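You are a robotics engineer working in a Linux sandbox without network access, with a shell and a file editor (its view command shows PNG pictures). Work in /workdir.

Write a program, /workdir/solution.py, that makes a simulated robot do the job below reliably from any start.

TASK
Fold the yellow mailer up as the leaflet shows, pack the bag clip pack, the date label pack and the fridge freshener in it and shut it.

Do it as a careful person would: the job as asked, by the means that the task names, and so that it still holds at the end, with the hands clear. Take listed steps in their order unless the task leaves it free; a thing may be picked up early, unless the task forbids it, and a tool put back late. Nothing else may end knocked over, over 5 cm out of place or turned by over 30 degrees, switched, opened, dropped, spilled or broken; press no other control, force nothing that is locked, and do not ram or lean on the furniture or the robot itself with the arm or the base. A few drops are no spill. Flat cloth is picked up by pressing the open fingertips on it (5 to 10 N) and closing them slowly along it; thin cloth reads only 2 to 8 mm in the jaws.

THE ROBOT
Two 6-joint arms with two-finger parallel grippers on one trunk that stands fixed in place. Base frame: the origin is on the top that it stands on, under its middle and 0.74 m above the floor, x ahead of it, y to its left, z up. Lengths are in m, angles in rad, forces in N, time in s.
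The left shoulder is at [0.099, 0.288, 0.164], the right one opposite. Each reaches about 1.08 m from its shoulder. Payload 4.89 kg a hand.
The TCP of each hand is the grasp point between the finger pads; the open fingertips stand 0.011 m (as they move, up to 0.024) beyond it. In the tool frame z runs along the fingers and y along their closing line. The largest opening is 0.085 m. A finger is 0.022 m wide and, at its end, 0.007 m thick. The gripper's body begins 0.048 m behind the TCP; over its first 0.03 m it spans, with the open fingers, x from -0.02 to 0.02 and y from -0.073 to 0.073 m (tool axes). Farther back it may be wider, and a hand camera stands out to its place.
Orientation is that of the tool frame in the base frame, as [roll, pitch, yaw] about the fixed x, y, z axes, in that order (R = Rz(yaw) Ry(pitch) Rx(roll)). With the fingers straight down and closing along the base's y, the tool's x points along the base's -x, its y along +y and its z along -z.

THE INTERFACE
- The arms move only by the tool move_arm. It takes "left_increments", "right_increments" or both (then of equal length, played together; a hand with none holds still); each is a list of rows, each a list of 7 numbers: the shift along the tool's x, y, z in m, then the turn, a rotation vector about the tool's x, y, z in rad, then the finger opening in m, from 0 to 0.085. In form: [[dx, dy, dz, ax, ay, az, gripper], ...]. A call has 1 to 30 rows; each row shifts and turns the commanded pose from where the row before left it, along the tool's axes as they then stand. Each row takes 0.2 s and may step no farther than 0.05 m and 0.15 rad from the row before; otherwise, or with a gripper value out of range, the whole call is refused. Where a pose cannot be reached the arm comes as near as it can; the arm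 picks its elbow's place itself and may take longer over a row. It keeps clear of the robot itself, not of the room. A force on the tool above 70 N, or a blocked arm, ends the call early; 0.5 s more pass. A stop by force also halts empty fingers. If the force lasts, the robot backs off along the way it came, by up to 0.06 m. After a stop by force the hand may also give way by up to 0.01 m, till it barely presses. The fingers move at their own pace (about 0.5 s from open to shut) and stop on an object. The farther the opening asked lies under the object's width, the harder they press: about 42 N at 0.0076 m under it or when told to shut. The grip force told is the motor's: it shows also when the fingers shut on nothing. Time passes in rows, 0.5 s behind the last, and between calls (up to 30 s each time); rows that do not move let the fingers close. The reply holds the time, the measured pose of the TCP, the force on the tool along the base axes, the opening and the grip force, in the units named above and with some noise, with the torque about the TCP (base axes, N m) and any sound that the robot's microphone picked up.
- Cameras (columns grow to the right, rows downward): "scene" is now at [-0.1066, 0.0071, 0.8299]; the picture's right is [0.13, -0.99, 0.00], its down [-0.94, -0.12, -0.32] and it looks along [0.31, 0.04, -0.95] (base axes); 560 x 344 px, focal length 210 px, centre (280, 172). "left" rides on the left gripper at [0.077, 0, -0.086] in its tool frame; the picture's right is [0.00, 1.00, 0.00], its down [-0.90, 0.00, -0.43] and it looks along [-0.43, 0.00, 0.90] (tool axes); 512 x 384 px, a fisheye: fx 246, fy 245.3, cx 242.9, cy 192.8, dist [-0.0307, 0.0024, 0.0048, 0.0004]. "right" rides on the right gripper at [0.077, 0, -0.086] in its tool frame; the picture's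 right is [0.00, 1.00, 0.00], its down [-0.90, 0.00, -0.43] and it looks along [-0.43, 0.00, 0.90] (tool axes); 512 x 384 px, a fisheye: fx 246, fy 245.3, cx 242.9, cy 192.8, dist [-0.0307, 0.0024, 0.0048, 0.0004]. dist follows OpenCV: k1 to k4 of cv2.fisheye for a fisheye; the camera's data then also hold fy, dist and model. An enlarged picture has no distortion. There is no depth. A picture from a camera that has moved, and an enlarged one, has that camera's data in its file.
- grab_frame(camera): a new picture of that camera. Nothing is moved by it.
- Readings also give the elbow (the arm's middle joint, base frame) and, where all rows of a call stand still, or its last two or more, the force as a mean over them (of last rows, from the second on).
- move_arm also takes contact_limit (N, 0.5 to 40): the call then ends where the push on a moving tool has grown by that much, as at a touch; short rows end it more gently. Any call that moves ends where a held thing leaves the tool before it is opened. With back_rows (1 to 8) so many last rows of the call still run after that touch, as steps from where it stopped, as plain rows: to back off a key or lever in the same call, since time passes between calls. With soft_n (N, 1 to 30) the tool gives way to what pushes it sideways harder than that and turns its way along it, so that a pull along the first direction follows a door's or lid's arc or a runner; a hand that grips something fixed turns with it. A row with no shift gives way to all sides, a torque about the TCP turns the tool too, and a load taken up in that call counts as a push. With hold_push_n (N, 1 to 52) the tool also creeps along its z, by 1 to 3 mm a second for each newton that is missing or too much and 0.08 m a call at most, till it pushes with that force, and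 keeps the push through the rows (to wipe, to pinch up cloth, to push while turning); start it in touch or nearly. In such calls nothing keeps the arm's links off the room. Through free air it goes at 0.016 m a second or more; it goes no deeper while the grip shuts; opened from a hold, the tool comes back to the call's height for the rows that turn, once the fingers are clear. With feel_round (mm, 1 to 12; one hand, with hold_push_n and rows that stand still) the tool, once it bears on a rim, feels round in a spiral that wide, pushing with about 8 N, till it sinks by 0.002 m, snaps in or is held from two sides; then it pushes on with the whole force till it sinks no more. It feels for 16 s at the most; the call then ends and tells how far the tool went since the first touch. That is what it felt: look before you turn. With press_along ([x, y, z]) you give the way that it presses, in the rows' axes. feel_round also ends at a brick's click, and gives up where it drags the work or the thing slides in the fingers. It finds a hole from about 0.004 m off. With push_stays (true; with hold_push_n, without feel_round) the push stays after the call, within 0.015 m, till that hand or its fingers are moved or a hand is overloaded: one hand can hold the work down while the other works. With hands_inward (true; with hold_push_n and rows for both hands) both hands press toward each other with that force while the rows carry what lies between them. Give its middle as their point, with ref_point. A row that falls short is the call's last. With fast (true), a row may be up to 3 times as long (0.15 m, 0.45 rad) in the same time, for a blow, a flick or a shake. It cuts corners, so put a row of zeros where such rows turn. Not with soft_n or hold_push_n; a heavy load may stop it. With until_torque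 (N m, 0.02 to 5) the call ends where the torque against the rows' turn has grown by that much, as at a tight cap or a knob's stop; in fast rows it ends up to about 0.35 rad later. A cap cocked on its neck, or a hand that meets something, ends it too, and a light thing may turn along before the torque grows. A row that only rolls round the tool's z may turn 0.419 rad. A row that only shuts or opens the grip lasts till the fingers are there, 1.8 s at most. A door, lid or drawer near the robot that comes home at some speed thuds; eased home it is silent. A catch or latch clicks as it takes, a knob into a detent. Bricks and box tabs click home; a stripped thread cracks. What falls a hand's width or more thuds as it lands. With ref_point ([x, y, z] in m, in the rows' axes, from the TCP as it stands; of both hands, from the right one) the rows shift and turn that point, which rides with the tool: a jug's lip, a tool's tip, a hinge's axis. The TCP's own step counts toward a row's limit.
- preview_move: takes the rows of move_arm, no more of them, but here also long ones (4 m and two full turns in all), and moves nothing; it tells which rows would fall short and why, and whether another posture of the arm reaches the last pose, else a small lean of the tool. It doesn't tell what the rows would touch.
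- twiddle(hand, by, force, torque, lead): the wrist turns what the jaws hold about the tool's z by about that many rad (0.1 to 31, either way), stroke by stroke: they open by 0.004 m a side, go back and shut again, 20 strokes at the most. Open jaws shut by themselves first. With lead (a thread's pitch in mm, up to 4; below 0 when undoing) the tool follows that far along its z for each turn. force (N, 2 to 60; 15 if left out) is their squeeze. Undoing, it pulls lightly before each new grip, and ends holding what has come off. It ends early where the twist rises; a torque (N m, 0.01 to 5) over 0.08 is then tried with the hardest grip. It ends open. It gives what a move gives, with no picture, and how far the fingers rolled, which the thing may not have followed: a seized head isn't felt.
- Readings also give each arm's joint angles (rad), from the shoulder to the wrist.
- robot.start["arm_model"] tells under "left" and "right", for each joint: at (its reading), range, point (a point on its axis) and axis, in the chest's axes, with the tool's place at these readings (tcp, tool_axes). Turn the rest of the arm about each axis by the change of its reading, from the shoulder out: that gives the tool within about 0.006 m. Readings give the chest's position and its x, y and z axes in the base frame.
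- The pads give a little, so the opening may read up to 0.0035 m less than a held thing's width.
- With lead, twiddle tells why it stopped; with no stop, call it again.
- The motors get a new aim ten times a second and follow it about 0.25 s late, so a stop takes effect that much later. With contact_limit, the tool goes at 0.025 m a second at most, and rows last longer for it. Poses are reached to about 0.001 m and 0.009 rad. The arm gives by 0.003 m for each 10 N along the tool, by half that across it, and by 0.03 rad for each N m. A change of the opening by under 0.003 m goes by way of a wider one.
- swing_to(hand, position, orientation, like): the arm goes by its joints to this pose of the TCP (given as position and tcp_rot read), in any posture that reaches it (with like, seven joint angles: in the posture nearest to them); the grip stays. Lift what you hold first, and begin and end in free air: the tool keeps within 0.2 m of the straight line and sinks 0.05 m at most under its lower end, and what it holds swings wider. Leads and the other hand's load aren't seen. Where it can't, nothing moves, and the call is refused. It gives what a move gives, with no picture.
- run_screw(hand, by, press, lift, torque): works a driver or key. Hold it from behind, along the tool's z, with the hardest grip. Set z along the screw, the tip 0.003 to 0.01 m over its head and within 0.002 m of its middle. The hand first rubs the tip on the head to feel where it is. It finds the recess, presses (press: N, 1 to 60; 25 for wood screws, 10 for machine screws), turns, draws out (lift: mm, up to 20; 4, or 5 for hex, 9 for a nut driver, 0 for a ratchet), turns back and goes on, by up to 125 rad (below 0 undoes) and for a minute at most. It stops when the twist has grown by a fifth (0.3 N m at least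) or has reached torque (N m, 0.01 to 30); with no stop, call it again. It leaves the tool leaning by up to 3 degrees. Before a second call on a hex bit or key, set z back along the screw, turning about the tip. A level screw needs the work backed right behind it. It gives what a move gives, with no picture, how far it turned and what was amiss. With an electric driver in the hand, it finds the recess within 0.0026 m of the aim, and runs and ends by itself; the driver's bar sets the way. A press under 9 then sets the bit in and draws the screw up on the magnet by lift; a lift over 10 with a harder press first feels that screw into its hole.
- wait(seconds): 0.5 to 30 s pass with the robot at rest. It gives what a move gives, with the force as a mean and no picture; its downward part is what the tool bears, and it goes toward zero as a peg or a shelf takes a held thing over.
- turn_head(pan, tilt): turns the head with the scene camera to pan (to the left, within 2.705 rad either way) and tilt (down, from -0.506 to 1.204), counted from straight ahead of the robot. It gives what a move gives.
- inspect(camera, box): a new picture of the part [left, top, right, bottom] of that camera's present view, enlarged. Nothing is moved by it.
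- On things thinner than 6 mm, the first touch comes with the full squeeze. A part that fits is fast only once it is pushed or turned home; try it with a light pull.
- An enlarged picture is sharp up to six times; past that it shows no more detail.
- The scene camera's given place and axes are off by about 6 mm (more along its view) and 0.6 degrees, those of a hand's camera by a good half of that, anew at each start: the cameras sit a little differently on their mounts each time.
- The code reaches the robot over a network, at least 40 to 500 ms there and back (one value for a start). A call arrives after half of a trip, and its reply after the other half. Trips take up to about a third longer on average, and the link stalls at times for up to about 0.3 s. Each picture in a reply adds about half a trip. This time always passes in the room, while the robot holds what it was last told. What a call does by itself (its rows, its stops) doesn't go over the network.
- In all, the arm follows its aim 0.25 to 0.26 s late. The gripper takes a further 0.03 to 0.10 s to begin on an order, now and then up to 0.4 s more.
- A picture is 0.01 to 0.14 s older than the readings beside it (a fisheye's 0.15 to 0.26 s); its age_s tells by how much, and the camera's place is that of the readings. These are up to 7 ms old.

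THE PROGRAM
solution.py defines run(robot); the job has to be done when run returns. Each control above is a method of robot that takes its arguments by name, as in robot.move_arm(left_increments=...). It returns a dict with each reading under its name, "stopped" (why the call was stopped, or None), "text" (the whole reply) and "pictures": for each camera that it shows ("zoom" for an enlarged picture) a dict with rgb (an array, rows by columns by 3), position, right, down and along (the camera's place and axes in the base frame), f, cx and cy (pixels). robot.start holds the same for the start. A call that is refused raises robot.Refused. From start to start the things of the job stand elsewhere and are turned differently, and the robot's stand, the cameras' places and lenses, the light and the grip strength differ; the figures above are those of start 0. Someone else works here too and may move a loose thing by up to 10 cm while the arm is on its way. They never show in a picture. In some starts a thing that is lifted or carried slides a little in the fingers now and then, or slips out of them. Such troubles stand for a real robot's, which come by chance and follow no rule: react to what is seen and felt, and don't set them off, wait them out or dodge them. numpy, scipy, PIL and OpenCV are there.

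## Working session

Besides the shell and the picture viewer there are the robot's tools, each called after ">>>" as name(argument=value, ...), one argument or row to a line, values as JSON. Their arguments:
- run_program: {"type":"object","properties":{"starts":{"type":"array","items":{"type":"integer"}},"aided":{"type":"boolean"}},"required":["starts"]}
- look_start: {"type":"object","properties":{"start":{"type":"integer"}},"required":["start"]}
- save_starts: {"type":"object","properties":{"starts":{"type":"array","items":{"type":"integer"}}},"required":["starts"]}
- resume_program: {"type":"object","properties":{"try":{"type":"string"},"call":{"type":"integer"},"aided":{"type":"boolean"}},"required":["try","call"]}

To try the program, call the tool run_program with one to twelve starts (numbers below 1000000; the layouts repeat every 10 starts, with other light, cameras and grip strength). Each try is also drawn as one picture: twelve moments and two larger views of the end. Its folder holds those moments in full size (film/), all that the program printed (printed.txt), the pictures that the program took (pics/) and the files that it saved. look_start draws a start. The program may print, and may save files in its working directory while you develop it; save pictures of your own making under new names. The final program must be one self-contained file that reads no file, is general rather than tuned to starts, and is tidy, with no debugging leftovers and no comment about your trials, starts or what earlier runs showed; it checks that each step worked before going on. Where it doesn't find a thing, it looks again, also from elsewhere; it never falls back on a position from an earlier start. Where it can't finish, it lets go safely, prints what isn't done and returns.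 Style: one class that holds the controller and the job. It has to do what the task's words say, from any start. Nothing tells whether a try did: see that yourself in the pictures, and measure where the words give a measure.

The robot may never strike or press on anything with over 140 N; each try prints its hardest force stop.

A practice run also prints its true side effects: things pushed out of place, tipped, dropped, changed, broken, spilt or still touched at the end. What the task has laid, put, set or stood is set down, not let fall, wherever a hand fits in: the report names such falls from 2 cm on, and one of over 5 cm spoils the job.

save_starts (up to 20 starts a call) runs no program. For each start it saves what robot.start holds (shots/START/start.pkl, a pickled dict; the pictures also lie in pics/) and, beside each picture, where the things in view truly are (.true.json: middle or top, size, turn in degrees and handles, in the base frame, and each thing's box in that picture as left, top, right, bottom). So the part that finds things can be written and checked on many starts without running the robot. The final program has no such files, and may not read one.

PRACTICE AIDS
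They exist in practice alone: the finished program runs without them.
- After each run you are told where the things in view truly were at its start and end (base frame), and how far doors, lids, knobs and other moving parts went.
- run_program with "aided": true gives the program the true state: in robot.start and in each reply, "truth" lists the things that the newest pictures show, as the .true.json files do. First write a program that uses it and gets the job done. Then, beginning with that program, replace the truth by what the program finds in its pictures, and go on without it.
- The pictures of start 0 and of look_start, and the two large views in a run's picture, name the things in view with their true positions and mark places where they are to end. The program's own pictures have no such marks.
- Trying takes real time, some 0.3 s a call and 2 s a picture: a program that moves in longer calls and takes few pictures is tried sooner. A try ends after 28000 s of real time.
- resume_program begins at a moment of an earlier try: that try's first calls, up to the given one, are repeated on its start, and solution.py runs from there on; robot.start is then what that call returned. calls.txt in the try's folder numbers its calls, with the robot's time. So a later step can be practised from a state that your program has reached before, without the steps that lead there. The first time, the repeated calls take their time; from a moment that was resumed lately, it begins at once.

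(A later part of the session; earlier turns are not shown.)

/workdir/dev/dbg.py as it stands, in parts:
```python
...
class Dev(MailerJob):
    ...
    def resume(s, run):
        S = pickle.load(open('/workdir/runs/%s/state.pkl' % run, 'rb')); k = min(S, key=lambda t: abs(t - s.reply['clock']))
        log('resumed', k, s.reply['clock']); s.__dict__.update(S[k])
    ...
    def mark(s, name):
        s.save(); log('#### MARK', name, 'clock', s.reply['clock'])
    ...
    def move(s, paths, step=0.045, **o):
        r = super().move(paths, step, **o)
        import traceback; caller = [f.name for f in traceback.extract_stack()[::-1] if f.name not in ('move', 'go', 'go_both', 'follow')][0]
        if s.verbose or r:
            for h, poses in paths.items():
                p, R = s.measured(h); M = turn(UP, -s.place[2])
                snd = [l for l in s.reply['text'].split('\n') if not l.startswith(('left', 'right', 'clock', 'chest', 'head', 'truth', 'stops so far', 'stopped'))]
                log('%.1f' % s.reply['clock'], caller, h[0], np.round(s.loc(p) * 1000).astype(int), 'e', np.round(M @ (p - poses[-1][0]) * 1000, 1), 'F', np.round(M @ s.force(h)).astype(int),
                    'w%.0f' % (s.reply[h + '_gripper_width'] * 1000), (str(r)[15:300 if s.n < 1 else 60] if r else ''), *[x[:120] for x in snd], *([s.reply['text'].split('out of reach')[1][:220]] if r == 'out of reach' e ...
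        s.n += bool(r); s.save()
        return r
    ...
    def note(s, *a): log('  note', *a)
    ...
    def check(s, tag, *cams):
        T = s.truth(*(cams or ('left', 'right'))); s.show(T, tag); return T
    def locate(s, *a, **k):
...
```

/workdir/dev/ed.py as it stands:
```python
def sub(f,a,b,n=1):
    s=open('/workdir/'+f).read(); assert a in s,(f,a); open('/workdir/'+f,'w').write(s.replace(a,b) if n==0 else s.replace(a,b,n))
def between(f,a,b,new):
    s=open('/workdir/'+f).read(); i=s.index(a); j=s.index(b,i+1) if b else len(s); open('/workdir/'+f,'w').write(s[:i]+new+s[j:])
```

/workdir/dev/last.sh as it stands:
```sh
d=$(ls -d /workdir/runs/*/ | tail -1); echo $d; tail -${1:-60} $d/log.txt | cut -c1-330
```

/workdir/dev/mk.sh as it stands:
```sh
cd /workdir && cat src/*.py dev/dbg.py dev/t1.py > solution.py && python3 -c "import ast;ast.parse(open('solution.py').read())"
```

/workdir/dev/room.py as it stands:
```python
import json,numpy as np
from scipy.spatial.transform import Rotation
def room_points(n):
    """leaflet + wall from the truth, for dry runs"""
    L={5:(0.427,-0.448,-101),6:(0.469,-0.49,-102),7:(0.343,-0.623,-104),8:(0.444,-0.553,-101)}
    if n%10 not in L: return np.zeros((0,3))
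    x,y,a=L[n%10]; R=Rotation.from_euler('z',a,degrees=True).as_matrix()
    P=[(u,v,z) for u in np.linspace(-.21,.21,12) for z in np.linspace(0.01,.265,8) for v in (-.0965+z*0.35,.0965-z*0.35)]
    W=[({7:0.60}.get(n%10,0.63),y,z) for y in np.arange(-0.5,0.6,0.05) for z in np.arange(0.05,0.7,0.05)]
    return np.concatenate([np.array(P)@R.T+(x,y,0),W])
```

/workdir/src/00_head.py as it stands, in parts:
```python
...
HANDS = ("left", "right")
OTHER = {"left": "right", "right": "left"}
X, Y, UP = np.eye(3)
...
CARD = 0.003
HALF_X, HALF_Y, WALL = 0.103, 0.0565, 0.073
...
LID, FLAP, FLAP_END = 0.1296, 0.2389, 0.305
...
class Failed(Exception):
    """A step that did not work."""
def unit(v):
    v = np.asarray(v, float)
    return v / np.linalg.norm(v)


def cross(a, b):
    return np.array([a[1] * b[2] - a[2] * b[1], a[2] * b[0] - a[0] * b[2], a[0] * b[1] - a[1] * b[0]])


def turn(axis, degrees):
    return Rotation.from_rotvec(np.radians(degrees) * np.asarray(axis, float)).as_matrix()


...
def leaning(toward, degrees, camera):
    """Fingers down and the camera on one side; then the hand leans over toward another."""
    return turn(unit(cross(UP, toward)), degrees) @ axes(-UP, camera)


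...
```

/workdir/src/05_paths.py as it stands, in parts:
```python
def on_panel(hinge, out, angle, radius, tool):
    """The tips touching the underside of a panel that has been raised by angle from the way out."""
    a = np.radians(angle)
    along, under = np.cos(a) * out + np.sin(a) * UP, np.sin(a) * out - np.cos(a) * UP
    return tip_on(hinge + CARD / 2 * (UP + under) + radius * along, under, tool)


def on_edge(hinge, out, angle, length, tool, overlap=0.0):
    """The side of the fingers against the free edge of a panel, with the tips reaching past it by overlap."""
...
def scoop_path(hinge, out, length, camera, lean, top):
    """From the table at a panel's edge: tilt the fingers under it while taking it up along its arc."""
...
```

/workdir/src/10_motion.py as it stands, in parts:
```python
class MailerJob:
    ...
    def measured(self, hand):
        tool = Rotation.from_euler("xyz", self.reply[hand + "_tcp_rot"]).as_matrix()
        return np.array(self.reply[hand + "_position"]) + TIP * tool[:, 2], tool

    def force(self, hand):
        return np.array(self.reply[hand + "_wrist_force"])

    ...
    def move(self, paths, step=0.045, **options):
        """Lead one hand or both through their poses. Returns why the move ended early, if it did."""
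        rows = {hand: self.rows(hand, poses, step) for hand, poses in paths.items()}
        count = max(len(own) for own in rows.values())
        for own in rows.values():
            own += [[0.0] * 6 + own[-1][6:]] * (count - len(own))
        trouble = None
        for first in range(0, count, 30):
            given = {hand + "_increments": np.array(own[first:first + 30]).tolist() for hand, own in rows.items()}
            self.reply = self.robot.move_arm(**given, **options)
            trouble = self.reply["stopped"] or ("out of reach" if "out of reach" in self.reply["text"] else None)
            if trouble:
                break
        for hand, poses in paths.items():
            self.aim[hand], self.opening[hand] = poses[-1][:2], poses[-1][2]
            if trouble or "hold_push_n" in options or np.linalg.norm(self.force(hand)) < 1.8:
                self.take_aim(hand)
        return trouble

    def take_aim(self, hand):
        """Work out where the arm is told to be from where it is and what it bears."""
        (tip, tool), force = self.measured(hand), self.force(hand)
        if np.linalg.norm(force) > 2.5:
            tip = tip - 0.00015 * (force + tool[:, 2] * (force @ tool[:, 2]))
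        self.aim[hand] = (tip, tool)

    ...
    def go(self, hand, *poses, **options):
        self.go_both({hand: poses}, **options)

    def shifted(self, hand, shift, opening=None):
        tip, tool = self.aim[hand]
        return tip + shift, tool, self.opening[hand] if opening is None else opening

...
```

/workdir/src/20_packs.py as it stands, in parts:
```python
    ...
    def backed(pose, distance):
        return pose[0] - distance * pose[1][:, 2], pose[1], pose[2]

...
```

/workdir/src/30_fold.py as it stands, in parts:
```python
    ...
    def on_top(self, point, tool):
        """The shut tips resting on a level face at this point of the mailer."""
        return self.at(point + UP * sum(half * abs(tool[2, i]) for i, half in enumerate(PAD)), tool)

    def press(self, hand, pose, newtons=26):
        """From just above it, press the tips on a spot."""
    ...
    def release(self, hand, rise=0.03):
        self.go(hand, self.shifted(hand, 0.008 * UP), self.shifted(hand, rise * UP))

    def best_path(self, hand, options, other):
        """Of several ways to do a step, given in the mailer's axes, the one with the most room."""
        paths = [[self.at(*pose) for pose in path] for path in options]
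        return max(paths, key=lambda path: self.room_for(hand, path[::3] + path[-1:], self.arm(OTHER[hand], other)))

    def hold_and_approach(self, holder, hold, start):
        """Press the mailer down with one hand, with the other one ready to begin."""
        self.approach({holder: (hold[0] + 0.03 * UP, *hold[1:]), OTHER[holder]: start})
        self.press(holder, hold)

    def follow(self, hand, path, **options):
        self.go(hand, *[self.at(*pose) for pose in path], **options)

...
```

```bash
cd /workdir; python3 - <<'E'
import sys; sys.path.insert(0,'dev')
from ed import *
between('src/05_paths.py','def scoop_path','def ear_path','''def scoop_path(hinge, out, length, camera, leans, top):
    """From the table at a panel's edge: tilt the fingers under it while taking it up along its arc."""
    path, rise = [], 0.0012
    while rise < np.radians(top) * length:
        angle = np.degrees(rise / length)
        tool = leaning(out, min(np.interp(angle, (15, top), leans), 2500 * (rise - 0.0012)), camera)
        path.append((on_edge(hinge, out, angle, length, tool), tool))
        rise += np.clip(0.2 * rise, 0.0016, 0.012)
    return path


''')
between('src/30_fold.py','    def meet_edge',None,'''    def scoop(self, hand, out, path, newtons):
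        """Press the tips against a flat panel's edge and take it up along the path. Returns whether it came."""
        poses, out = [self.at(*pose) for pose in path], turn(UP, self.place[2]) @ out
        tip, tool, _ = poses[0]
        beside = tip * (1, 1, 0) + 0.005 * out
        self.go(hand, (beside + 0.012 * UP, tool, 0.0), (beside + 0.004 * UP, tool, 0.0))
        if self.move({hand: [(beside - 0.005 * UP, tool, 0.0)]}, contact_limit=3, step=0.002):
            self.go(hand, self.shifted(hand, -0.001 * UP))
        push = {"hold_push_n": newtons, "press_along": (tool.T @ -out).tolist()}
        for _ in range(3):
            self.go(hand, *[self.shifted(hand, 0)] * 7, **push)
            off = self.aim[hand][0] - tip
            if self.force(hand) @ out > 0.7 * newtons or off @ out < -0.008:
                break
        if off @ out < -0.008:
            return False
        self.go(hand, *[(at + (off @ out) * out + max(0, 1 - index / 6) * min(0, off[2]) * UP, way, 0.0)
                        for index, (at, way, _) in enumerate(poses)], **push)
        self.note("scoop", off, self.aim[hand][0] - poses[-1][0])
        return self.force(hand) @ out > 1.2

    # ---- Front and back walls ----

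    def scoop_front(self):
        hinge = np.array([0.06, -HALF_Y, 0])
        hold = self.on_top(np.array([0.06, 0.03, CARD]), leaning(unit(X + Y), 25, unit(X + Y)))
        path = scoop_path(hinge, -Y, WALL, -Y, (30, 30), 28)
        self.hold_and_approach("right", hold, self.at(path[0][0] + (0, -0.005, 0.035), path[0][1]))
        self.scoop("left", -Y, path, 9)
        self.check("scooped", "left")
        tool = path[-1][1]
        self.follow("left", [(on_edge(hinge, -Y, angle, WALL, tool, overlap), tool) for angle, overlap in
                             ((35, 0.005), (45, 0.011), (55, 0.013))] +
                    [(on_panel(hinge, -Y, angle, 0.06, tool), tool) for angle in (65, 72, 72)], step=0.006)
        self.check("raised", "left")
        self.follow("left", [(on_edge(hinge, -Y, 30, WALL + 0.012, tool, 0.01), tool)], step=0.01)
        self.go("left", self.shifted("left", 0.06 * UP))
        self.release("right")
        self.creases["front"] = 36

    def hold_side(self, side=1):
        return self.on_top(np.array([side * 0.165, 0, CARD]), leaning(side * X, 15, -Y))

    def raise_back(self):
        hinge, length = np.array([0.04, HALF_Y, 0]), FLAP_END - HALF_Y
        path = scoop_path(hinge, Y, length, -Y, (10, 20), 35)
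        self.hold_and_approach("right", self.hold_side(), self.at(path[0][0] + (0, 0.005, 0.035), path[0][1]))
        self.scoop("left", Y, path, 5)
        self.check("scooped", "left")
        tools = {lean: leaning(Y, lean, -Y) for lean in (25, 30, 35)}
        self.follow("left", [(on_edge(hinge, Y, angle, length, tools[lean], overlap), tools[lean]) for angle, lean, overlap in
                             ((42, 25, 0.010), (50, 30, 0.020), (58, 35, 0.025))] +
                    [(on_panel(hinge, Y, angle, radius, tools[35]), tools[35]) for angle, radius in
                     ((68, 0.22), (78, 0.22), (88, 0.21), (98, 0.19))], step=0.025)
        self.check("up", "left")
        self.follow("left", [(on_panel(hinge, Y, angle, radius, tools[35]), tools[35]) for angle, radius in
                             ((104, 0.15), (108, 0.11), (110, 0.06))], step=0.02)
        self.check("down", "left")
        self.mark("down")
        self.follow("left", [(on_panel(hinge, Y, angle, 0.06, tools[35]), tools[35]) for angle in (120, 130, 140, 146, 146)], step=0.008)
        self.check("over", "left")
        self.follow("left", [(on_panel(hinge, Y, angle, 0.06, tools[35]), tools[35]) for angle in (130, 115, 100)], step=0.015)
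        self.check("back", "left")
''')
E
cat > dev/t1.py <<'E'


def main(j):
    j.resume('025_start5')
    j.scoop_front(); j.locate(); j.mark('front scooped')
    j.raise_back(); j.locate(); j.mark('back')
E
sh dev/mk.sh; grep -n " 97.0\| 9[789]\.. s" runs/025_start5/calls.txt; cat dev/feas2.py | head -60
```

```text
40:40 97.0 s move_arm
41:41 97.4 s grab_frame
42:42 97.9 s grab_frame
43:43 98.5 s grab_frame
import sys; sys.path.insert(0,'/workdir/dev')
from feas import *
import feas
ys=(0.22,0.18,0.15,0.12,0.08,0.04); xs=(0.18,0.21,0.24,0.27,0.30)
V=lambda *a: np.array(a,float)
for yaw in (-90,-70):
  print('YAW',yaw); print('     '+'|'.join('%12.2f'%y for y in ys))
  T=lambda n,o: table(n,o,xs,ys,yaw)
  o=[]
  for h,s in (('left',-1),('right',1)):
      for xx in (s,-s):
        for cam in (Y,-Y):
            hinge=V(xx*0.06,-HALF_Y,0); p=scoop_path(hinge,-Y,WALL,cam,30,45)[::5]; t=p[-1][1]
            p+=[(on_panel(hinge,-Y,a,0.06,t),t) for a in (75,)]
            o.append((h,p,(V(xx*0.06,0.035,0),leaning(unit(Y-s*X),25,unit(Y-s*X)))))
  T('front scoop',o)
  o=[]
  for h,s in (('left',-1),('right',1)):
        for cam in (Y,-Y):
          for x in (0.0,-s*0.06):
            hinge=V(x,HALF_Y,0); t=leaning(Y,10,cam)
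            p=[(on_panel(hinge,Y,a,r,t),t) for a,r in ((1,.248),(20,.245),(60,.24),(90,.225),(120,.22),(125,.15),(130,.062),(155,.06))]
            o.append((h,p,(V(-s*0.172,0.0,0),leaning(-s*X,15,-s*X))))
  T('chain',o)
  o=[]
  for h,s in (('left',-1),('right',1)):
        for cam in (Y,-Y):
          for x in (0.0,-s*0.06):
            hinge=V(x,-HALF_Y,0); t=leaning(-Y,30,cam)
            p=[(on_panel(hinge,-Y,a,0.06,t),t) for a in (30,60,90,120,155)]
            o.append((h,p,(V(-s*0.172,0.0,0),leaning(-s*X,15,-s*X))))
  T('front over',o)
  h,s='right',1
  hold=(V(-s*0.03,0.0,0),leaning(-s*X,8,-Y))
  T('ears '+h,[(h,ear_path(s,1,82,140)[::4]+ear_path(s,-1,82,140)[::4],hold)])
  o=[]
  for cam in (s*X,-s*X):
      hinge=V(s*HALF_X,0,0); t=leaning(s*X,10,cam)
      p=[(on_panel(hinge,s*X,a,0.145,t),t) for a in (1,45,90)]+[(V(s*0.045,0,0.09),axes(-UP,-Y)),(V(s*0.075,0,0.03),axes(-UP,-Y),0.06)]
      o.append((h,p,(V(-s*0.075,0.0,0),leaning(-s*X,15,-Y))))
  T('side',o)
```

```bash
cd /workdir; sed -i 's/return self.on_top(np.array(\[side \* 0.165, 0, CARD\]), leaning(side \* X, 15, -Y))/return self.on_top(np.array([side * 0.165, 0, CARD]), leaning(side * X, 15, side * X))/' src/30_fold.py; sh dev/mk.sh
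```

```text
(no output)
```

>>> resume_program(
  try="025_start5",
  call=40,
  aided=true,
)

```text
start 5: the program ran to its end; ended at 174 s after 42 calls; force stops 0; side effects: kit box right side is still touched; picture: runs/026_start5/film.png
truly, at the start (base frame, m): yellow mailer middle [0.193, -0.019, 0.002], turned -72.0 degrees; bag clip pack middle [0.088, 0.272, 0.009], turned -177.0 degrees; yellow mailer inside top [0.197, -0.018, 0.003], turned -72.0 degrees; date label pack middle [0.251, 0.233, 0.008], turned -133.0 degrees; fridge freshener middle [0.109, -0.266, 0.009], turned -61.0 degrees; yellow mailer right lid wing middle [0.405, -0.077, 0.002], turned to 0.0 degrees (shut 90.0, open 0.0); yellow mailer tuck flap middle [0.453, 0.063, 0.002], turned to -0.0 degrees (shut 90.0, open 0.0); yellow mailer lid middle [0.369, 0.037, 0.002], turned to -0.0 degrees (shut 90.0, open 0.0); yellow mailer right back ear middle [0.318, -0.111, 0.002], turned to 0.0 degrees (shut 90.0, open 0.0); yellow mailer back wall middle [0.282, 0.009, 0.002], turned to -0.0 degrees (shut 90.0, open 0.0); yellow mailer left lid wing middle [0.333, 0.15, 0.002], turned to 0.0 degrees (shut 90.0, open 0.0); yellow mailer right wall top middle [0.248, -0.19, 0.002], turned to 0.0 degrees (shut 90.0, open 0.0); yellow mailer right outer wall middle [0.236, -0.152, 0.002], turned to -0.0 degrees (shut 90.0, open 0.0); yellow mailer right inner wall middle [0.26, -0.228, 0.002], turned to 0.0 degrees (shut 90.0, open 0.0); mailer leaflet middle [0.427, -0.448, 0.133], turned -101.0 degrees; yellow mailer left back ear middle [0.243, 0.128, 0.002], turned to 0.0 degrees (shut 90.0, open 0.0)
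truly, at the end (base frame, m): yellow mailer middle [0.195, 0.176, 0.002], turned -88.0 degrees; bag clip pack middle [-0.035, 0.237, 0.009], turned -176.0 degrees; yellow mailer inside top [0.199, 0.176, 0.003], turned -88.0 degrees; date label pack middle [-0.015, -0.114, 0.008], turned -135.0 degrees; fridge freshener middle [0.109, -0.266, 0.009], turned -61.0 degrees; yellow mailer right wall top middle [0.2, -0.003, 0.002], turned to 1.1 degrees (shut 90.0, open 0.0); yellow mailer right outer wall middle [0.199, 0.036, 0.002], turned to -0.0 degrees (shut 90.0, open 0.0); yellow mailer right inner wall middle [0.202, -0.043, 0.002], turned to 0.1 degrees (shut 90.0, open 0.0); yellow mailer back wall middle [0.288, 0.179, 0.002], turned to -0.0 degrees (shut 90.0, open 0.0); yellow mailer right back ear middle [0.29, 0.054, 0.002], turned to 0.1 degrees (shut 90.0, open 0.0); yellow mailer right front ear middle [0.107, 0.048, 0.002], turned to 0.1 degrees (shut 90.0, open 0.0); yellow mailer lid middle [0.379, 0.182, 0.002], turned to 0.1 degrees (shut 90.0, open 0.0); yellow mailer right lid wing middle [0.382, 0.063, 0.002], turned to 0.2 degrees (shut 90.0, open 0.0); yellow mailer left back ear middle [0.283, 0.304, 0.002], turned to 0.2 degrees (shut 90.0, open 0.0); yellow mailer front wall middle [0.102, 0.173, 0.002], turned to 0.6 degrees (shut 90.0, open 0.0); yellow mailer left lid wing middle [0.375, 0.301, 0.002], turned to 0.1 degrees (shut 90.0, open 0.0)
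truly, parts that move: yellow mailer right lid wing turns from 90 (shut) to 0 (open) degrees: 0 at the start, 0 to 0.2 on the way, 0.2 at the end; yellow mailer tuck flap turns from 90 (shut) to 0 (open) degrees: -0 at the start, -0 to 0.3 on the way, 0.3 at the end; yellow mailer lid turns from 90 (shut) to 0 (open) degrees: -0 at the start, -0 to 0.1 on the way, 0.1 at the end; yellow mailer right back ear turns from 90 (shut) to 0 (open) degrees: 0 at the start, 0 to 0.1 on the way, 0.1 at the end; yellow mailer back wall turns from 90 (shut) to 0 (open) degrees: -0 at the start, -0.1 to -0 on the way, -0 at the end; yellow mailer left lid wing turns from 90 (shut) to 0 (open) degrees: 0 at the start, -0.1 to 0.1 on the way, 0.1 at the end; yellow mailer right wall top turns from 90 (shut) to 0 (open) degrees: 0 at the start, -0.4 to 1.2 on the way, 1.1 at the end; yellow mailer right outer wall turns from 90 (shut) to 0 (open) degrees: -0 at the start, -0.1 to -0 on the way, -0 at the end
```

```bash
cd /workdir; sh dev/last.sh 60 | cut -c1-200
```

```text
/workdir/runs/026_start5/
resumed 97.0 97.0
98.9 travel l [  59 -146   36] e [-0.7 -0.9 -0.7] F [1 0 1] w0 
104.6 travel r [61 31 38] e [ 1.3  0.7 -0. ] F [0 1 0] w0 
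106.3 press r [59 31  7] e [-1.2  0.8  3.9] F [ 2 -1  8] w0 
107.4 press r [59 31  7] e [-1.5  1.1  9.6] F [ 5 -5 24] w0 
108.7 scoop l [  60 -146    5] e [-0.4 -0.4  1. ] F [0 0 0] w0 
110.5 scoop l [  61 -144    0] e [1.1 1.1 4.7] F [-1  1  0] w0 5 (left hand): the force on the tool changed by as much as was asked; the commanded pose now lies on the row's line, as far along as the 
111.6 scoop l [  61 -146    0] e [ 0.1 -1.3  0.9] F [-2  0  8] w0 
113.9 scoop l [  61 -140    0] e [0.2 4.1 0.8] F [-3 -4  8] w0 
116.2 scoop l [  61 -137    0] e [-0.6  3.2  2.5] F [-1 -6  8] w0 
118.5 scoop l [  61 -134    0] e [0.  1.8 2.6] F [-1 -6  9] w0 
122.0 scoop l [  60 -103   36] e [ 0.  21.7  9.6] F [0 1 0] w0 
  note scoop [ 0.0076 -0.0014 -0.0044] [0.0293 0.0003 0.0096]
  TRUTH scooped M[-2. 11.  2.]/-89.0/t0
126.3 scoop_front l [ 60 -85  52] e [ 0.5  0.6 -0.2] F [1 0 0] w0 
  TRUTH raised M[-2. 11.  2.]/-89.0/t0
128.9 scoop_front l [  58 -138   29] e [-1.9 -2.2  0.6] F [-1  0  0] w0 
130.2 scoop_front l [  60 -139   87] e [ 2.1 -1.  -2.3] F [ 0 -1  0] w0 
131.6 release r [59 32 37] e [-1.2  2.   9.9] F [0 0 0] w0 
  TRUTH locate M[-2. 11.  2.]/-89.0/t0
#### MARK front scooped clock 131.6
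136.2 travel r [165   1  35] e [ 0.3  0.8 -0.4] F [-1 -1 -1] w0 
140.7 travel l [ 38 324  38] e [-1.9  3.4  1.7] F [0 0 0] w0 
142.3 press r [164  -2   5] e [-0.8 -1.6  3.6] F [-1  2  8] w0 
143.4 press r [164  -2   5] e [-0.8 -1.5  9.2] F [ 1 -3 24] w0 
144.7 scoop l [ 40 320   4] e [ 0.2 -1.5 -0.1] F [0 0 0] w0 
146.6 scoop l [ 39 320   0] e [-0.7 -1.1  4.7] F [ 0 -1  1] w0 5 (left hand): the force on the tool changed 
147.7 scoop l [ 39 320   0] e [0.1 0.  1. ] F [-1 -1  2] w0 
150.0 scoop l [ 39 317  -1] e [-0.1 -3.3  0.6] F [2 3 3] w0 
152.3 scoop l [ 39 315   0] e [-0.  -1.4  1.3] F [-3  4  2] w0 
157.8 scoop l [ 40 258 132] e [  0.2 -17.6   2.8] F [0 1 0] w0 
  note scoop [-0.0017  0.0007 -0.0021] [-0.0193 -0.0006  0.0028]
  TRUTH scooped M[ 3. -7.  2.]/-88.0/t0
161.9 raise_back l [ 41  41 184] e [0.6 0.4 0.2] F [-1 -1  0] w0 
  TRUTH up M[ 3. -7.  2.]/-88.0/t0
165.2 raise_back l [40 46 52] e [-0.3 -0.8  0.1] F [0 0 1] w0 
  TRUTH down M[ 3. -7.  2.]/-88.0/t0
#### MARK down clock 165.2
168.4 raise_back l [39  7 37] e [-1.1  1.  -0.2] F [0 0 0] w0 
  TRUTH over M[ 3. -7.  2.]/-88.0/t0
171.1 raise_back l [40 56 56] e [ 0.2 -0.6  1.8] F [-1  1  0] w0 
  TRUTH back M[ 3. -7.  2.]/-88.0/t0
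  TRUTH locate M[ 3. -7.  2.]/-88.0/t0
#### MARK back clock 171.1
```

```bash
cd /workdir
python3 - <<'E'
import sys; sys.path.insert(0,'dev')
from ed import *
between('src/30_fold.py','        self.go(hand, (beside + 0.012','        push = {','''        self.go(hand, *[(beside + height * UP, tool, 0.0) for height in (0.012, 0.004, 0.001, -0.001)])
        for _ in range(3):
            if not 1.5 < self.force(hand)[2] < 5 and self.measured(hand)[0][2] > -0.004:
                self.go(hand, self.shifted(hand, UP * (self.force(hand)[2] - 3.5) / 2500))
''')
sub('src/10_motion.py','''                self.take_aim(hand)
        return trouble''','''                self.take_aim(hand)
        if trouble and len(paths) == 1:
            self.take_aim(OTHER[hand])
        return trouble''')
sub('dev/dbg.py',"""'w%.0f' % (s.reply[h + '_gripper_width'] * 1000),""","""'w%.0f' % (s.reply[h + '_gripper_width'] * 1000), ('H%s' % np.round(M @ s.force(OTHER[h])).astype(int) if len(paths) == 1 and np.linalg.norm(s.force(OTHER[h])) > 2 else ''),""")
sub('src/30_fold.py',"        self.scoop(\"left\", -Y, path, 9)\n","        if not self.scoop(\"left\", -Y, path, 9):\n            raise Failed('scoop')\n")
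sub('src/30_fold.py',"        self.scoop(\"left\", Y, path, 5)\n","        if not self.scoop(\"left\", Y, path, 5):\n            raise Failed('scoop')\n")
E
sh dev/mk.sh
```

```text
(no output)
```

>>> resume_program(
  try="025_start5",
  call=40,
  aided=true,
)

```text
start 5: the program ran to its end; ended at 113 s after 8 calls; force stops 1, the hardest at 70 N; side effects: kit box is still touched; picture: runs/027_start5/film.png
truly, at the start (base frame, m): yellow mailer middle [0.193, -0.019, 0.002], turned -72.0 degrees; bag clip pack middle [0.088, 0.272, 0.009], turned -177.0 degrees; yellow mailer inside top [0.197, -0.018, 0.003], turned -72.0 degrees; date label pack middle [0.251, 0.233, 0.008], turned -133.0 degrees; fridge freshener middle [0.109, -0.266, 0.009], turned -61.0 degrees; yellow mailer right lid wing middle [0.405, -0.077, 0.002], turned to 0.0 degrees (shut 90.0, open 0.0); yellow mailer tuck flap middle [0.453, 0.063, 0.002], turned to -0.0 degrees (shut 90.0, open 0.0); yellow mailer lid middle [0.369, 0.037, 0.002], turned to -0.0 degrees (shut 90.0, open 0.0); yellow mailer right back ear middle [0.318, -0.111, 0.002], turned to 0.0 degrees (shut 90.0, open 0.0); yellow mailer back wall middle [0.282, 0.009, 0.002], turned to -0.0 degrees (shut 90.0, open 0.0); yellow mailer left lid wing middle [0.333, 0.15, 0.002], turned to 0.0 degrees (shut 90.0, open 0.0); yellow mailer right wall top middle [0.248, -0.19, 0.002], turned to 0.0 degrees (shut 90.0, open 0.0); yellow mailer right outer wall middle [0.236, -0.152, 0.002], turned to -0.0 degrees (shut 90.0, open 0.0); yellow mailer right inner wall middle [0.26, -0.228, 0.002], turned to 0.0 degrees (shut 90.0, open 0.0); mailer leaflet middle [0.427, -0.448, 0.133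], turned -101.0 degrees; yellow mailer left back ear middle [0.243, 0.128, 0.002], turned to 0.0 degrees (shut 90.0, open 0.0)
truly, at the end (base frame, m): yellow mailer middle [0.191, 0.177, 0.002], turned -89.0 degrees; bag clip pack middle [-0.035, 0.237, 0.009], turned -176.0 degrees; yellow mailer inside top [0.195, 0.177, 0.003], turned -89.0 degrees; date label pack middle [-0.015, -0.114, 0.008], turned -135.0 degrees; fridge freshener middle [0.109, -0.266, 0.009], turned -61.0 degrees; yellow mailer front wall middle [0.098, 0.176, 0.002], turned to 0.0 degrees (shut 90.0, open 0.0); yellow mailer right back ear middle [0.284, 0.053, 0.002], turned to 0.1 degrees (shut 90.0, open 0.0); yellow mailer right front ear middle [0.101, 0.051, 0.002], turned to 0.1 degrees (shut 90.0, open 0.0); yellow mailer right outer wall middle [0.192, 0.037, 0.002], turned to 0.0 degrees (shut 90.0, open 0.0); yellow mailer back wall middle [0.284, 0.178, 0.002], turned to 0.0 degrees (shut 90.0, open 0.0); yellow mailer right wall top middle [0.193, -0.003, 0.002], turned to -0.1 degrees (shut 90.0, open 0.0); yellow mailer right lid wing middle [0.376, 0.06, 0.002], turned to 0.1 degrees (shut 90.0, open 0.0); yellow mailer right inner wall middle [0.193, -0.042, 0.002], turned to 0.1 degrees (shut 90.0, open 0.0); yellow mailer lid middle [0.375, 0.179, 0.002], turned to -0.0 degrees (shut 90.0, open 0.0); yellow mailer left front ear middle [0.098, 0.301, 0.002], turned to 0.1 degrees (shut 90.0, open 0.0); yellow mailer left back ear middle [0.281, 0.303, 0.002], turned to 0.2 degrees (shut 90.0, open 0.0)
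truly, parts that move: yellow mailer right lid wing turns from 90 (shut) to 0 (open) degrees: 0 at the start, 0 to 0.1 on the way, 0.1 at the end; yellow mailer tuck flap turns from 90 (shut) to 0 (open) degrees: -0 at the start, -0 to -0 on the way, 0 at the end; yellow mailer lid turns from 90 (shut) to 0 (open) degrees: -0 at the start, -0 to -0 on the way, -0 at the end; yellow mailer right back ear turns from 90 (shut) to 0 (open) degrees: 0 at the start, 0 to 0.1 on the way, 0.1 at the end; yellow mailer back wall turns from 90 (shut) to 0 (open) degrees: -0 at the start, -0 to -0 on the way, 0 at the end; yellow mailer left lid wing turns from 90 (shut) to 0 (open) degrees: 0 at the start, 0 to 0 on the way, 0 at the end; yellow mailer right wall top turns from 90 (shut) to 0 (open) degrees: 0 at the start, -0.1 to 0 on the way, -0.1 at the end; yellow mailer right outer wall turns from 90 (shut) to 0 (open) degrees: -0 at the start, -0 to -0 on the way, 0 at the end
FAIL Failed('a move was stopped: stopped in row 5 (left hand): the force on the tool passed its limit at 70 N (the readings are from after the stop); the commanded pose is now the measured one')
```

```bash
cd /workdir; sh dev/last.sh 60 | cut -c1-200
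```

```text
/workdir/runs/027_start5/
resumed 97.0 97.0
98.9 travel l [  59 -146   36] e [-0.7 -0.9 -0.7] F [1 0 1] w0  
104.6 travel r [61 31 38] e [ 1.3  0.7 -0. ] F [0 1 0] w0  
106.3 press r [59 31  7] e [-1.2  0.8  3.9] F [ 2 -1  8] w0  
107.4 press r [59 31  7] e [-1.5  1.1  9.6] F [ 5 -5 24] w0  
109.1 scoop l [  59 -145    0] e [-0.5  0.7  0.8] F [0 0 1] w0 H[ 5 -5 21] 
110.2 scoop l [  59 -145    0] e [0.  0.  1.2] F [-1  0  7] w0 H[ 5 -5 21] 
111.3 scoop l [  60 -146    0] e [ 0.5 -1.  -0.4] F [-2  1  4] w0 H[ 5 -5 21] 
113.0 scoop l [  60 -141    0] e [0.4 3.6 0.3] F [1 0 0] w0 H[2 0 4] 5 (left hand): the force on the tool passed its limit at 70 N (the readings are from after the stop); the commanded pose is now the
FAIL Failed('a move was stopped: stopped in row 5 (left hand): the force on the tool passed its limit at 70 N (the readings are from after the stop); the commanded pose is now the measured one') [('ma
```

```bash
cd /workdir; python3 - <<'E'
import sys; sys.path.insert(0,'dev')
from ed import *
sub('src/30_fold.py','''    def scoop(self''','''    def persist(self, step, *arguments):
        """Do a step; where it goes wrong, draw back, look again and try anew."""
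        for tries_left in (3, 2, 1, 0):
            try:
                return step(*arguments)
            except Failed as trouble:
                if not tries_left:
                    raise
                self.note("RETRY", trouble)
                self.draw_back()
                self.locate()

    def draw_back(self):
        for hand in HANDS:
            if self.aim[hand][0][2] < 0.12:
                self.move({hand: [self.backed(self.shifted(hand, 0), 0.12 - self.aim[hand][0][2])]}, step=0.015)

    def scoop(self''')
E
cat > dev/t1.py <<'E'


def main(j):
    j.resume('025_start5')
    j.persist(j.scoop_front); j.locate(); j.mark('front scooped')
    j.persist(j.raise_back); j.locate(); j.mark('back')
E
sh dev/mk.sh
```

```text
(no output)
```

>>> resume_program(
  try="025_start5",
  call=40,
  aided=true,
)

```text
start 5: the program ran to its end; ended at 185 s after 49 calls; force stops 1, the hardest at 70 N; side effects: kit box is still touched; picture: runs/028_start5/film.png
truly, at the start (base frame, m): yellow mailer middle [0.193, -0.019, 0.002], turned -72.0 degrees; bag clip pack middle [0.088, 0.272, 0.009], turned -177.0 degrees; yellow mailer inside top [0.197, -0.018, 0.003], turned -72.0 degrees; date label pack middle [0.251, 0.233, 0.008], turned -133.0 degrees; fridge freshener middle [0.109, -0.266, 0.009], turned -61.0 degrees; yellow mailer right lid wing middle [0.405, -0.077, 0.002], turned to 0.0 degrees (shut 90.0, open 0.0); yellow mailer tuck flap middle [0.453, 0.063, 0.002], turned to -0.0 degrees (shut 90.0, open 0.0); yellow mailer lid middle [0.369, 0.037, 0.002], turned to -0.0 degrees (shut 90.0, open 0.0); yellow mailer right back ear middle [0.318, -0.111, 0.002], turned to 0.0 degrees (shut 90.0, open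 0.0); yellow mailer back wall middle [0.282, 0.009, 0.002], turned to -0.0 degrees (shut 90.0, open 0.0); yellow mailer left lid wing middle [0.333, 0.15, 0.002], turned to 0.0 degrees (shut 90.0, open 0.0); yellow mailer right wall top middle [0.248, -0.19, 0.002], turned to 0.0 degrees (shut 90.0, open 0.0); yellow mailer right outer wall middle [0.236, -0.152, 0.002], turned to -0.0 degrees (shut 90.0, open 0.0); yellow mailer right inner wall middle [0.26, -0.228, 0.002], turned to 0.0 degrees (shut 90.0, open 0.0); mailer leaflet middle [0.427, -0.448, 0.133], turned -101.0 degrees; yellow mailer left back ear middle [0.243, 0.128, 0.002], turned to 0.0 degrees (shut 90.0, open 0.0)
truly, at the end (base frame, m): yellow mailer middle [0.204, 0.176, 0.002], turned -89.0 degrees; bag clip pack middle [-0.035, 0.237, 0.009], turned -176.0 degrees; yellow mailer inside top [0.208, 0.176, 0.003], turned -89.0 degrees; date label pack middle [-0.015, -0.114, 0.008], turned -135.0 degrees; fridge freshener middle [0.109, -0.266, 0.009], turned -61.0 degrees; yellow mailer right back ear middle [0.297, 0.052, 0.002], turned to 0.1 degrees (shut 90.0, open 0.0); yellow mailer right outer wall middle [0.206, 0.036, 0.002], turned to 0.0 degrees (shut 90.0, open 0.0); yellow mailer front wall middle [0.111, 0.175, 0.002], turned to 0.1 degrees (shut 90.0, open 0.0); yellow mailer back wall middle [0.297, 0.177, 0.002], turned to 0.0 degrees (shut 90.0, open 0.0); yellow mailer right front ear middle [0.114, 0.05, 0.002], turned to 0.1 degrees (shut 90.0, open 0.0); yellow mailer right wall top middle [0.206, -0.004, 0.002], turned to -0.2 degrees (shut 90.0, open 0.0); yellow mailer right inner wall middle [0.206, -0.043, 0.002], turned to 0.1 degrees (shut 90.0, open 0.0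); yellow mailer right lid wing middle [0.389, 0.059, 0.002], turned to 0.1 degrees (shut 90.0, open 0.0); yellow mailer lid middle [0.388, 0.178, 0.002], turned to -0.0 degrees (shut 90.0, open 0.0); yellow mailer left front ear middle [0.111, 0.3, 0.002], turned to 0.1 degrees (shut 90.0, open 0.0); yellow mailer left back ear middle [0.294, 0.302, 0.002], turned to 0.3 degrees (shut 90.0, open 0.0)
truly, parts that move: yellow mailer right lid wing turns from 90 (shut) to 0 (open) degrees: 0 at the start, 0 to 0.1 on the way, 0.1 at the end; yellow mailer tuck flap turns from 90 (shut) to 0 (open) degrees: -0 at the start, -0 to -0 on the way, 0 at the end; yellow mailer lid turns from 90 (shut) to 0 (open) degrees: -0 at the start, -0 to -0 on the way, -0 at the end; yellow mailer right back ear turns from 90 (shut) to 0 (open) degrees: 0 at the start, 0 to 0.1 on the way, 0.1 at the end; yellow mailer back wall turns from 90 (shut) to 0 (open) degrees: -0 at the start, -0 to -0 on the way, 0 at the end; yellow mailer left lid wing turns from 90 (shut) to 0 (open) degrees: 0 at the start, 0 to 0 on the way, 0 at the end; yellow mailer right wall top turns from 90 (shut) to 0 (open) degrees: 0 at the start, -0.2 to 0 on the way, -0.2 at the end; yellow mailer right outer wall turns from 90 (shut) to 0 (open) degrees: -0 at the start, -0 to 0.3 on the way, 0 at the end
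FAIL Failed('scoop')
```

```bash
cd /workdir; sh dev/last.sh 100 | cut -c1-160
```

```text
/workdir/runs/028_start5/
resumed 97.0 97.0
98.9 travel l [  59 -146   36] e [-0.9 -0.9 -0.6] F [1 0 1] w0  
104.6 travel r [61 30 37] e [ 1.2 -0.1 -0.3] F [0 1 0] w0  
106.3 press r [58 32  7] e [-1.7  1.6  3.9] F [ 0 -2  5] w0  
107.4 press r [58 32  7] e [-1.7  1.7  9.7] F [ 3 -6 20] w0  
108.5 press r [58 32  7] e [-1.7  1.8 11.7] F [ 5 -5 25] w0  
110.2 scoop l [  62 -145    0] e [1.8 0.3 0.7] F [ 0 -1  1] w0 H[ 5 -4 24] 
111.3 scoop l [  62 -145    0] e [-0.1  0.   1. ] F [-1  3  6] w0 H[ 5 -5 24] 
112.4 scoop l [  62 -145    0] e [-0.1 -0.  -0. ] F [0 0 4] w0 H[ 5 -6 26] 
114.7 scoop l [  61 -140    0] e [-0.9  5.1 -0.1] F [ 1 -6  4] w0 H[ 4 -4 24] 
117.0 scoop l [  60 -139    0] e [-0.5  0.3  1.4] F [-1 -8  5] w0 H[ 3  0 24] 
120.5 scoop l [  61 -128   25] e [ 0.6  1.  -1.1] F [0 0 0] w0 H[ 2  5 22] 
  note scoop [ 0.0029 -0.0004 -0.003 ] [ 0.0039 -0.0006 -0.0011]
  note RETRY scoop
122.7 draw_back l [  61 -176  108] e [ 0.6 -0.4  1. ] F [1 0 0] w0 H[ 1  6 22] 
125.5 draw_back r [ 98  69 110] e [1.  2.1 1.6] F [1 0 0] w0  
  TRUTH locate M[1. 4. 2.]/-90.0/t0
129.3 travel r [57 32 41] e [-2.8  1.5  3. ] F [0 0 0] w0  
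131.8 travel l [  59 -144   35] e [-1.   1.2 -1.1] F [-1  1  1] w0  
133.5 press r [61 28  7] e [ 0.6 -2.2  3.4] F [ 0 -2 13] w0  
134.6 press r [61 28  6] e [ 0.6 -2.2  7.6] F [ 0 -7 25] w0  
136.3 scoop l [  60 -145    0] e [0.2 0.5 0.5] F [1 0 0] w0 H[ 1 -6 24] 
137.4 scoop l [  60 -145    0] e [-0.  -0.2  1.4] F [0 2 5] w0 H[ 1 -6 24] 
138.5 scoop l [  60 -145    0] e [ 0.1 -0.3  0.9] F [0 2 3] w0 H[ 1 -6 24] 
140.8 scoop l [  60 -140    0] e [-0.7  5.2  0.8] F [ 1 -4  4] w0 H[ 1 -4 24] 
143.1 scoop l [  59 -138    0] e [-0.1  1.4  1.3] F [ 0 -9  5] w0 H[ 2  0 23] 
146.5 scoop l [  61 -126   26] e [ 0.6  2.4 -0.3] F [ 0  0 -1] w0 H[ 1  6 22] 
  note scoop [ 0.0041  0.0007 -0.0029] [ 0.0065 -0.0006 -0.0003]
  note RETRY scoop
148.8 draw_back l [  61 -174  107] e [ 0.2 -0.4  0.1] F [0 0 0] w0 H[ 1  5 22] 
151.5 draw_back r [ 97  64 107] e [ 0.5 -2.3 -1.9] F [1 0 0] w0  
  TRUTH locate M[1. 4. 2.]/-90.0/t0
155.1 travel r [61 30 36] e [ 0.5  0.  -2. ] F [0 0 1] w0  
157.6 travel l [  59 -144   35] e [-0.7  1.9 -0.8] F [0 0 0] w0  
159.3 press r [59 30  7] e [-0.9 -0.3  3.8] F [-1  0  2] w0  
160.4 press r [59 30  7] e [-0.9 -0.3  9.3] F [ 3 -7 22] w0  
162.1 scoop l [  61 -146    0] e [ 0.6 -0.4  0.5] F [-2 -1  3] w0 H[ 2 -6 21] 
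163.8 scoop l [  60 -143    0] e [0.3 2.8 0.7] F [-1  1  1] w0 H[1 0 2] 4 (left hand): the force on the tool passed its limit at 70 N (the readings are from aft
  note RETRY a move was stopped: stopped in row 4 (left hand): the force on the tool passed its limit at 70 N (the readings are from after the stop); the comman
166.5 draw_back l [  60 -142  120] e [-0.2  0.4  0.4] F [0 0 0] w0  
168.9 draw_back r [ 95  65 110] e [0.6 1.1 1.1] F [0 0 0] w0  
  TRUTH locate M[0. 0. 2.]/-89.0/t0
172.8 travel l [  60 -146   36] e [ 0.3 -0.  -0.3] F [0 0 0] w0  
174.9 travel r [59 30 35] e [-0.7 -0.1 -2.8] F [0 1 1] w0  
176.6 press r [59 29  7] e [-0.8 -0.7  3.8] F [-2  0  6] w0  
177.6 press r [59 29  7] e [-0.9 -0.7  9.5] F [ 4 -5 24] w0  
179.3 scoop l [  60 -145    0] e [-0.4  0.2  0.5] F [-2  0  4] w0 H[ 5 -4 24] 
181.6 scoop l [  60 -139    0] e [-0.3  6.3  0.9] F [ 0 -7  5] w0 H[ 3 -3 24] 
185.1 scoop l [  60 -126   26] e [-0.   4.2 -0. ] F [ 0  0 -1] w0 H[ 1  5 21] 
  note scoop [ 0.0024  0.0003 -0.0028] [ 0.0066  0.0001 -0.    ]
FAIL Failed('scoop') [('main', 964), ('persist', 785), ('scoop_front', 828)]
```

```bash
cd /workdir
python3 - <<'E'
import sys; sys.path.insert(0,'dev')
from ed import *
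from room import room_points
for s in (5,6,7,8):
    p=room_points(s); print(s, p[:,0].max(), sorted(set(p[p[:,2]>0.3][:,0].round(2)))[:4])
between('src/05_paths.py','def scoop_path','def ear_path','''def scoop_path(hinge, out, length, camera, leans, top):
    """From the table at a panel's edge: tilt the fingers' back under it while taking it up along its arc."""
    path, rise = [], 0.0012
    while rise < np.radians(top) * length:
        angle = np.degrees(rise / length)
        tool = leaning(out, min(np.interp(angle, (15, top), leans), 3200 * (rise - 0.0012) - 3), camera)
        path.append((on_edge(hinge, out, angle, length, tool, min(0.003, 0.1 * rise)), tool))
        rise += np.clip(0.2 * rise, 0.0014, 0.014)
    return path


''')
between('src/30_fold.py','    def scoop(self',None,'''    def scoop(self, hand, out, path, newtons):
        """Press the tips against a flat panel's edge and take it up along the path."""
        out = turn(UP, self.place[2]) @ out
        tip, tool, _ = path[0]
        beside = tip * (1, 1, 0) + 0.005 * out
        self.go(hand, *[(beside + height * UP, tool, 0.0) for height in (0.012, 0.004, 0.001, -0.001)])
        for _ in range(3):
            if not 1.5 < self.force(hand)[2] < 5 and self.measured(hand)[0][2] > -0.004:
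                self.go(hand, self.shifted(hand, UP * (self.force(hand)[2] - 3.5) / 2500))
        push = {"hold_push_n": newtons, "press_along": (tool.T @ -out).tolist()}
        for _ in range(3):
            self.go(hand, *[self.shifted(hand, 0)] * 7, **push)
            off = self.aim[hand][0] - tip
            if self.force(hand) @ out > 0.7 * newtons or off @ out < -0.008:
                break
        if off @ out < -0.008:
            raise Failed("the fingers missed the edge of the card")
        self.go(hand, *[(at + (off @ out) * out + max(0, 1 - index / 6) * min(0, off[2]) * UP, way, 0.0)
                        for index, (at, way, _) in enumerate(path)], **push)
        self.note("scoop", off, self.aim[hand][0] - path[-1][0])
        if self.force(hand) @ out < 1.2:
            raise Failed("the edge of the card slipped off the fingers")

    def lift_flat(self, hand, hold, hinge, out, length, leans, top, newtons):
        """Hold the floor down and scoop a flat panel up to the angle top."""
        along = cross(UP, out)
        path = self.best_path(hand, [scoop_path(hinge, out, length, camera, leans, top) for camera in (along, -along)], hold)
        outward = turn(UP, self.place[2]) @ out
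        self.hold_and_approach(OTHER[hand], hold, (path[0][0] + 0.005 * outward + 0.035 * UP, *path[0][1:]))
        self.scoop(hand, out, path, newtons)
        self.check("scooped", hand)
        return path

    # ---- Front and back walls ----

    def lift_wall(self, end):
        """Raise the front (end -1) or the back wall (end 1) so far that a finger gets under it."""
        toward = unit(X - end * Y)
        hold = self.on_top(np.array([0.06, -end * 0.03, CARD]), leaning(toward, 25 if end < 0 else 15, toward))
        hinge, out = np.array([0.06, end * HALF_Y, 0]), end * Y
        length, leans, newtons = (WALL, (30, 30), 9) if end < 0 else (FLAP_END - HALF_Y, (10, 25), 6)
        path = self.lift_flat("left", hold, hinge, out, length, leans, 56, newtons)
        tool = turn(UP, -self.place[2]) @ path[-1][1]
        self.follow("left", [(on_edge(hinge, out, angle, length + gap, tool), tool) for angle, gap in ((45, 0.003), (34, 0.008), (30, 0.014))], step=0.015)
        self.release("right")
        self.creases["front" if end < 0 else "back"] = 28

    def hold_side(self, side=1):
        return self.on_top(np.array([side * 0.165, 0, CARD]), leaning(side * X, 15, side * X))

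    def fold_back(self):
        hinge, length = np.array([0.04, HALF_Y, 0]), FLAP_END - HALF_Y
        start = self.creases["back"] + 0.7 * self.creases["lid"]
        tools = {lean: leaning(Y, lean, -Y) for lean in (20, 28, 35)}
        begin = on_edge(hinge, Y, start, length + 0.02, tools[20], 0.035)
        self.hold_and_approach("right", self.hold_side(), self.at(begin, tools[20]))
        self.follow("left", [(on_edge(hinge, Y, angle, length, tools[lean], 0.025), tools[lean]) for angle, lean in
                             ((start, 20), (start + 8, 20), (50, 28), (58, 35))] +
                    [(on_panel(hinge, Y, angle, radius, tools[35]), tools[35]) for angle, radius in
                     ((68, 0.22), (78, 0.22), (88, 0.21), (98, 0.19))], step=0.02)
        self.check("up", "left")
        self.follow("left", [(on_panel(hinge, Y, angle, radius, tools[35]), tools[35]) for angle, radius in
                             ((104, 0.15), (108, 0.11), (110, 0.06))], step=0.02)
        self.check("down", "left")
        self.mark("down")
        self.follow("left", [(on_panel(hinge, Y, angle, 0.06, tools[35]), tools[35]) for angle in (120, 130, 140, 146, 146)], step=0.008)
        self.check("over", "left")
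        self.follow("left", [(on_panel(hinge, Y, angle, 0.06, tools[35]), tools[35]) for angle in (130, 115, 100)], step=0.015)
        self.check("back", "left")
''')
E
cat > dev/t1.py <<'E'


def main(j):
    j.resume('025_start5')
    j.persist(j.lift_wall, -1); j.locate(); j.mark('front lifted')
    j.persist(j.lift_wall, 1); j.locate(); j.mark('back lifted')
    j.fold_back(); j.locate(); j.mark('back')
E
sh dev/mk.sh
```

```text
5 0.63 [np.float64(0.63)]
6 0.63 [np.float64(0.63)]
7 0.6 [np.float64(0.6)]
8 0.63 [np.float64(0.63)]
```

>>> resume_program(
  try="025_start5",
  call=40,
  aided=true,
)

```text
start 5: the program ran to its end; ended at 256 s after 74 calls; force stops 0; side effects: kit box is still touched; picture: runs/029_start5/film.png
truly, at the start (base frame, m): yellow mailer middle [0.193, -0.019, 0.002], turned -72.0 degrees; bag clip pack middle [0.088, 0.272, 0.009], turned -177.0 degrees; yellow mailer inside top [0.197, -0.018, 0.003], turned -72.0 degrees; date label pack middle [0.251, 0.233, 0.008], turned -133.0 degrees; fridge freshener middle [0.109, -0.266, 0.009], turned -61.0 degrees; yellow mailer right lid wing middle [0.405, -0.077, 0.002], turned to 0.0 degrees (shut 90.0, open 0.0); yellow mailer tuck flap middle [0.453, 0.063, 0.002], turned to -0.0 degrees (shut 90.0, open 0.0); yellow mailer lid middle [0.369, 0.037, 0.002], turned to -0.0 degrees (shut 90.0, open 0.0); yellow mailer right back ear middle [0.318, -0.111, 0.002], turned to 0.0 degrees (shut 90.0, open 0.0); yellow mailer back wall middle [0.282, 0.009, 0.002], turned to -0.0 degrees (shut 90.0, open 0.0); yellow mailer left lid wing middle [0.333, 0.15, 0.002], turned to 0.0 degrees (shut 90.0, open 0.0); yellow mailer right wall top middle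 [0.248, -0.19, 0.002], turned to 0.0 degrees (shut 90.0, open 0.0); yellow mailer right outer wall middle [0.236, -0.152, 0.002], turned to -0.0 degrees (shut 90.0, open 0.0); yellow mailer right inner wall middle [0.26, -0.228, 0.002], turned to 0.0 degrees (shut 90.0, open 0.0); mailer leaflet middle [0.427, -0.448, 0.133], turned -101.0 degrees; yellow mailer left back ear middle [0.243, 0.128, 0.002], turned to 0.0 degrees (shut 90.0, open 0.0)
truly, at the end (base frame, m): yellow mailer middle [0.196, 0.178, 0.002], turned -89.0 degrees; bag clip pack middle [-0.035, 0.237, 0.009], turned -176.0 degrees; yellow mailer inside top [0.2, 0.178, 0.003], turned -89.0 degrees; date label pack middle [-0.015, -0.114, 0.008], turned -135.0 degrees; fridge freshener middle [0.109, -0.266, 0.009], turned -61.0 degrees; yellow mailer right front ear middle [0.106, 0.052, 0.009], turned to 0.0 degrees (shut 90.0, open 0.0); yellow mailer right outer wall middle [0.197, 0.038, 0.002], turned to 0.1 degrees (shut 90.0, open 0.0); yellow mailer front wall middle [0.104, 0.177, 0.009], turned to 12.2 degrees (shut 90.0, open 0.0); yellow mailer right wall top middle [0.198, -0.002, 0.002], turned to -0.2 degrees (shut 90.0, open 0.0); yellow mailer right back ear middle [0.289, 0.054, 0.002], turned to 0.1 degrees (shut 90.0, open 0.0); yellow mailer back wall middle [0.289, 0.179, 0.002], turned to 0.1 degrees (shut 90.0, open 0.0); yellow mailer right inner wall middle [0.198, -0.041, 0.002], turned to 0.1 degrees (shut 90.0, open 0.0); yellow mailer left front ear middle [0.103, 0.302, 0.009], turned to 0.0 degrees (shut 90.0, open 0.0); yellow mailer left outer wall middle [0.194, 0.318, 0.002], turned to 0.1 degrees (shut 90.0, open 0.0); yellow mailer right lid wing middle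 [0.381, 0.061, 0.002], turned to 1.2 degrees (shut 90.0, open 0.0); yellow mailer left back ear middle [0.286, 0.304, 0.002], turned to 0.2 degrees (shut 90.0, open 0.0)
truly, parts that move: yellow mailer right lid wing turns from 90 (shut) to 0 (open) degrees: 0 at the start, 0 to 1.4 on the way, 1.2 at the end; yellow mailer tuck flap turns from 90 (shut) to 0 (open) degrees: -0 at the start, -0 to 1 on the way, 0.9 at the end; yellow mailer lid turns from 90 (shut) to 0 (open) degrees: -0 at the start, -0.2 to -0 on the way, -0.1 at the end; yellow mailer right back ear turns from 90 (shut) to 0 (open) degrees: 0 at the start, 0 to 0.1 on the way, 0.1 at the end; yellow mailer back wall turns from 90 (shut) to 0 (open) degrees: -0 at the start, -0 to 2.2 on the way, 0.1 at the end; yellow mailer left lid wing turns from 90 (shut) to 0 (open) degrees: 0 at the start, 0 to 0.9 on the way, 0.9 at the end; yellow mailer right wall top turns from 90 (shut) to 0 (open) degrees: 0 at the start, -0.2 to 0 on the way, -0.2 at the end; yellow mailer right outer wall turns from 90 (shut) to 0 (open) degrees: -0 at the start, -0 to 0.6 on the way, 0.1 at the end
FAIL Failed('the edge of the card slipped off the fingers')
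```

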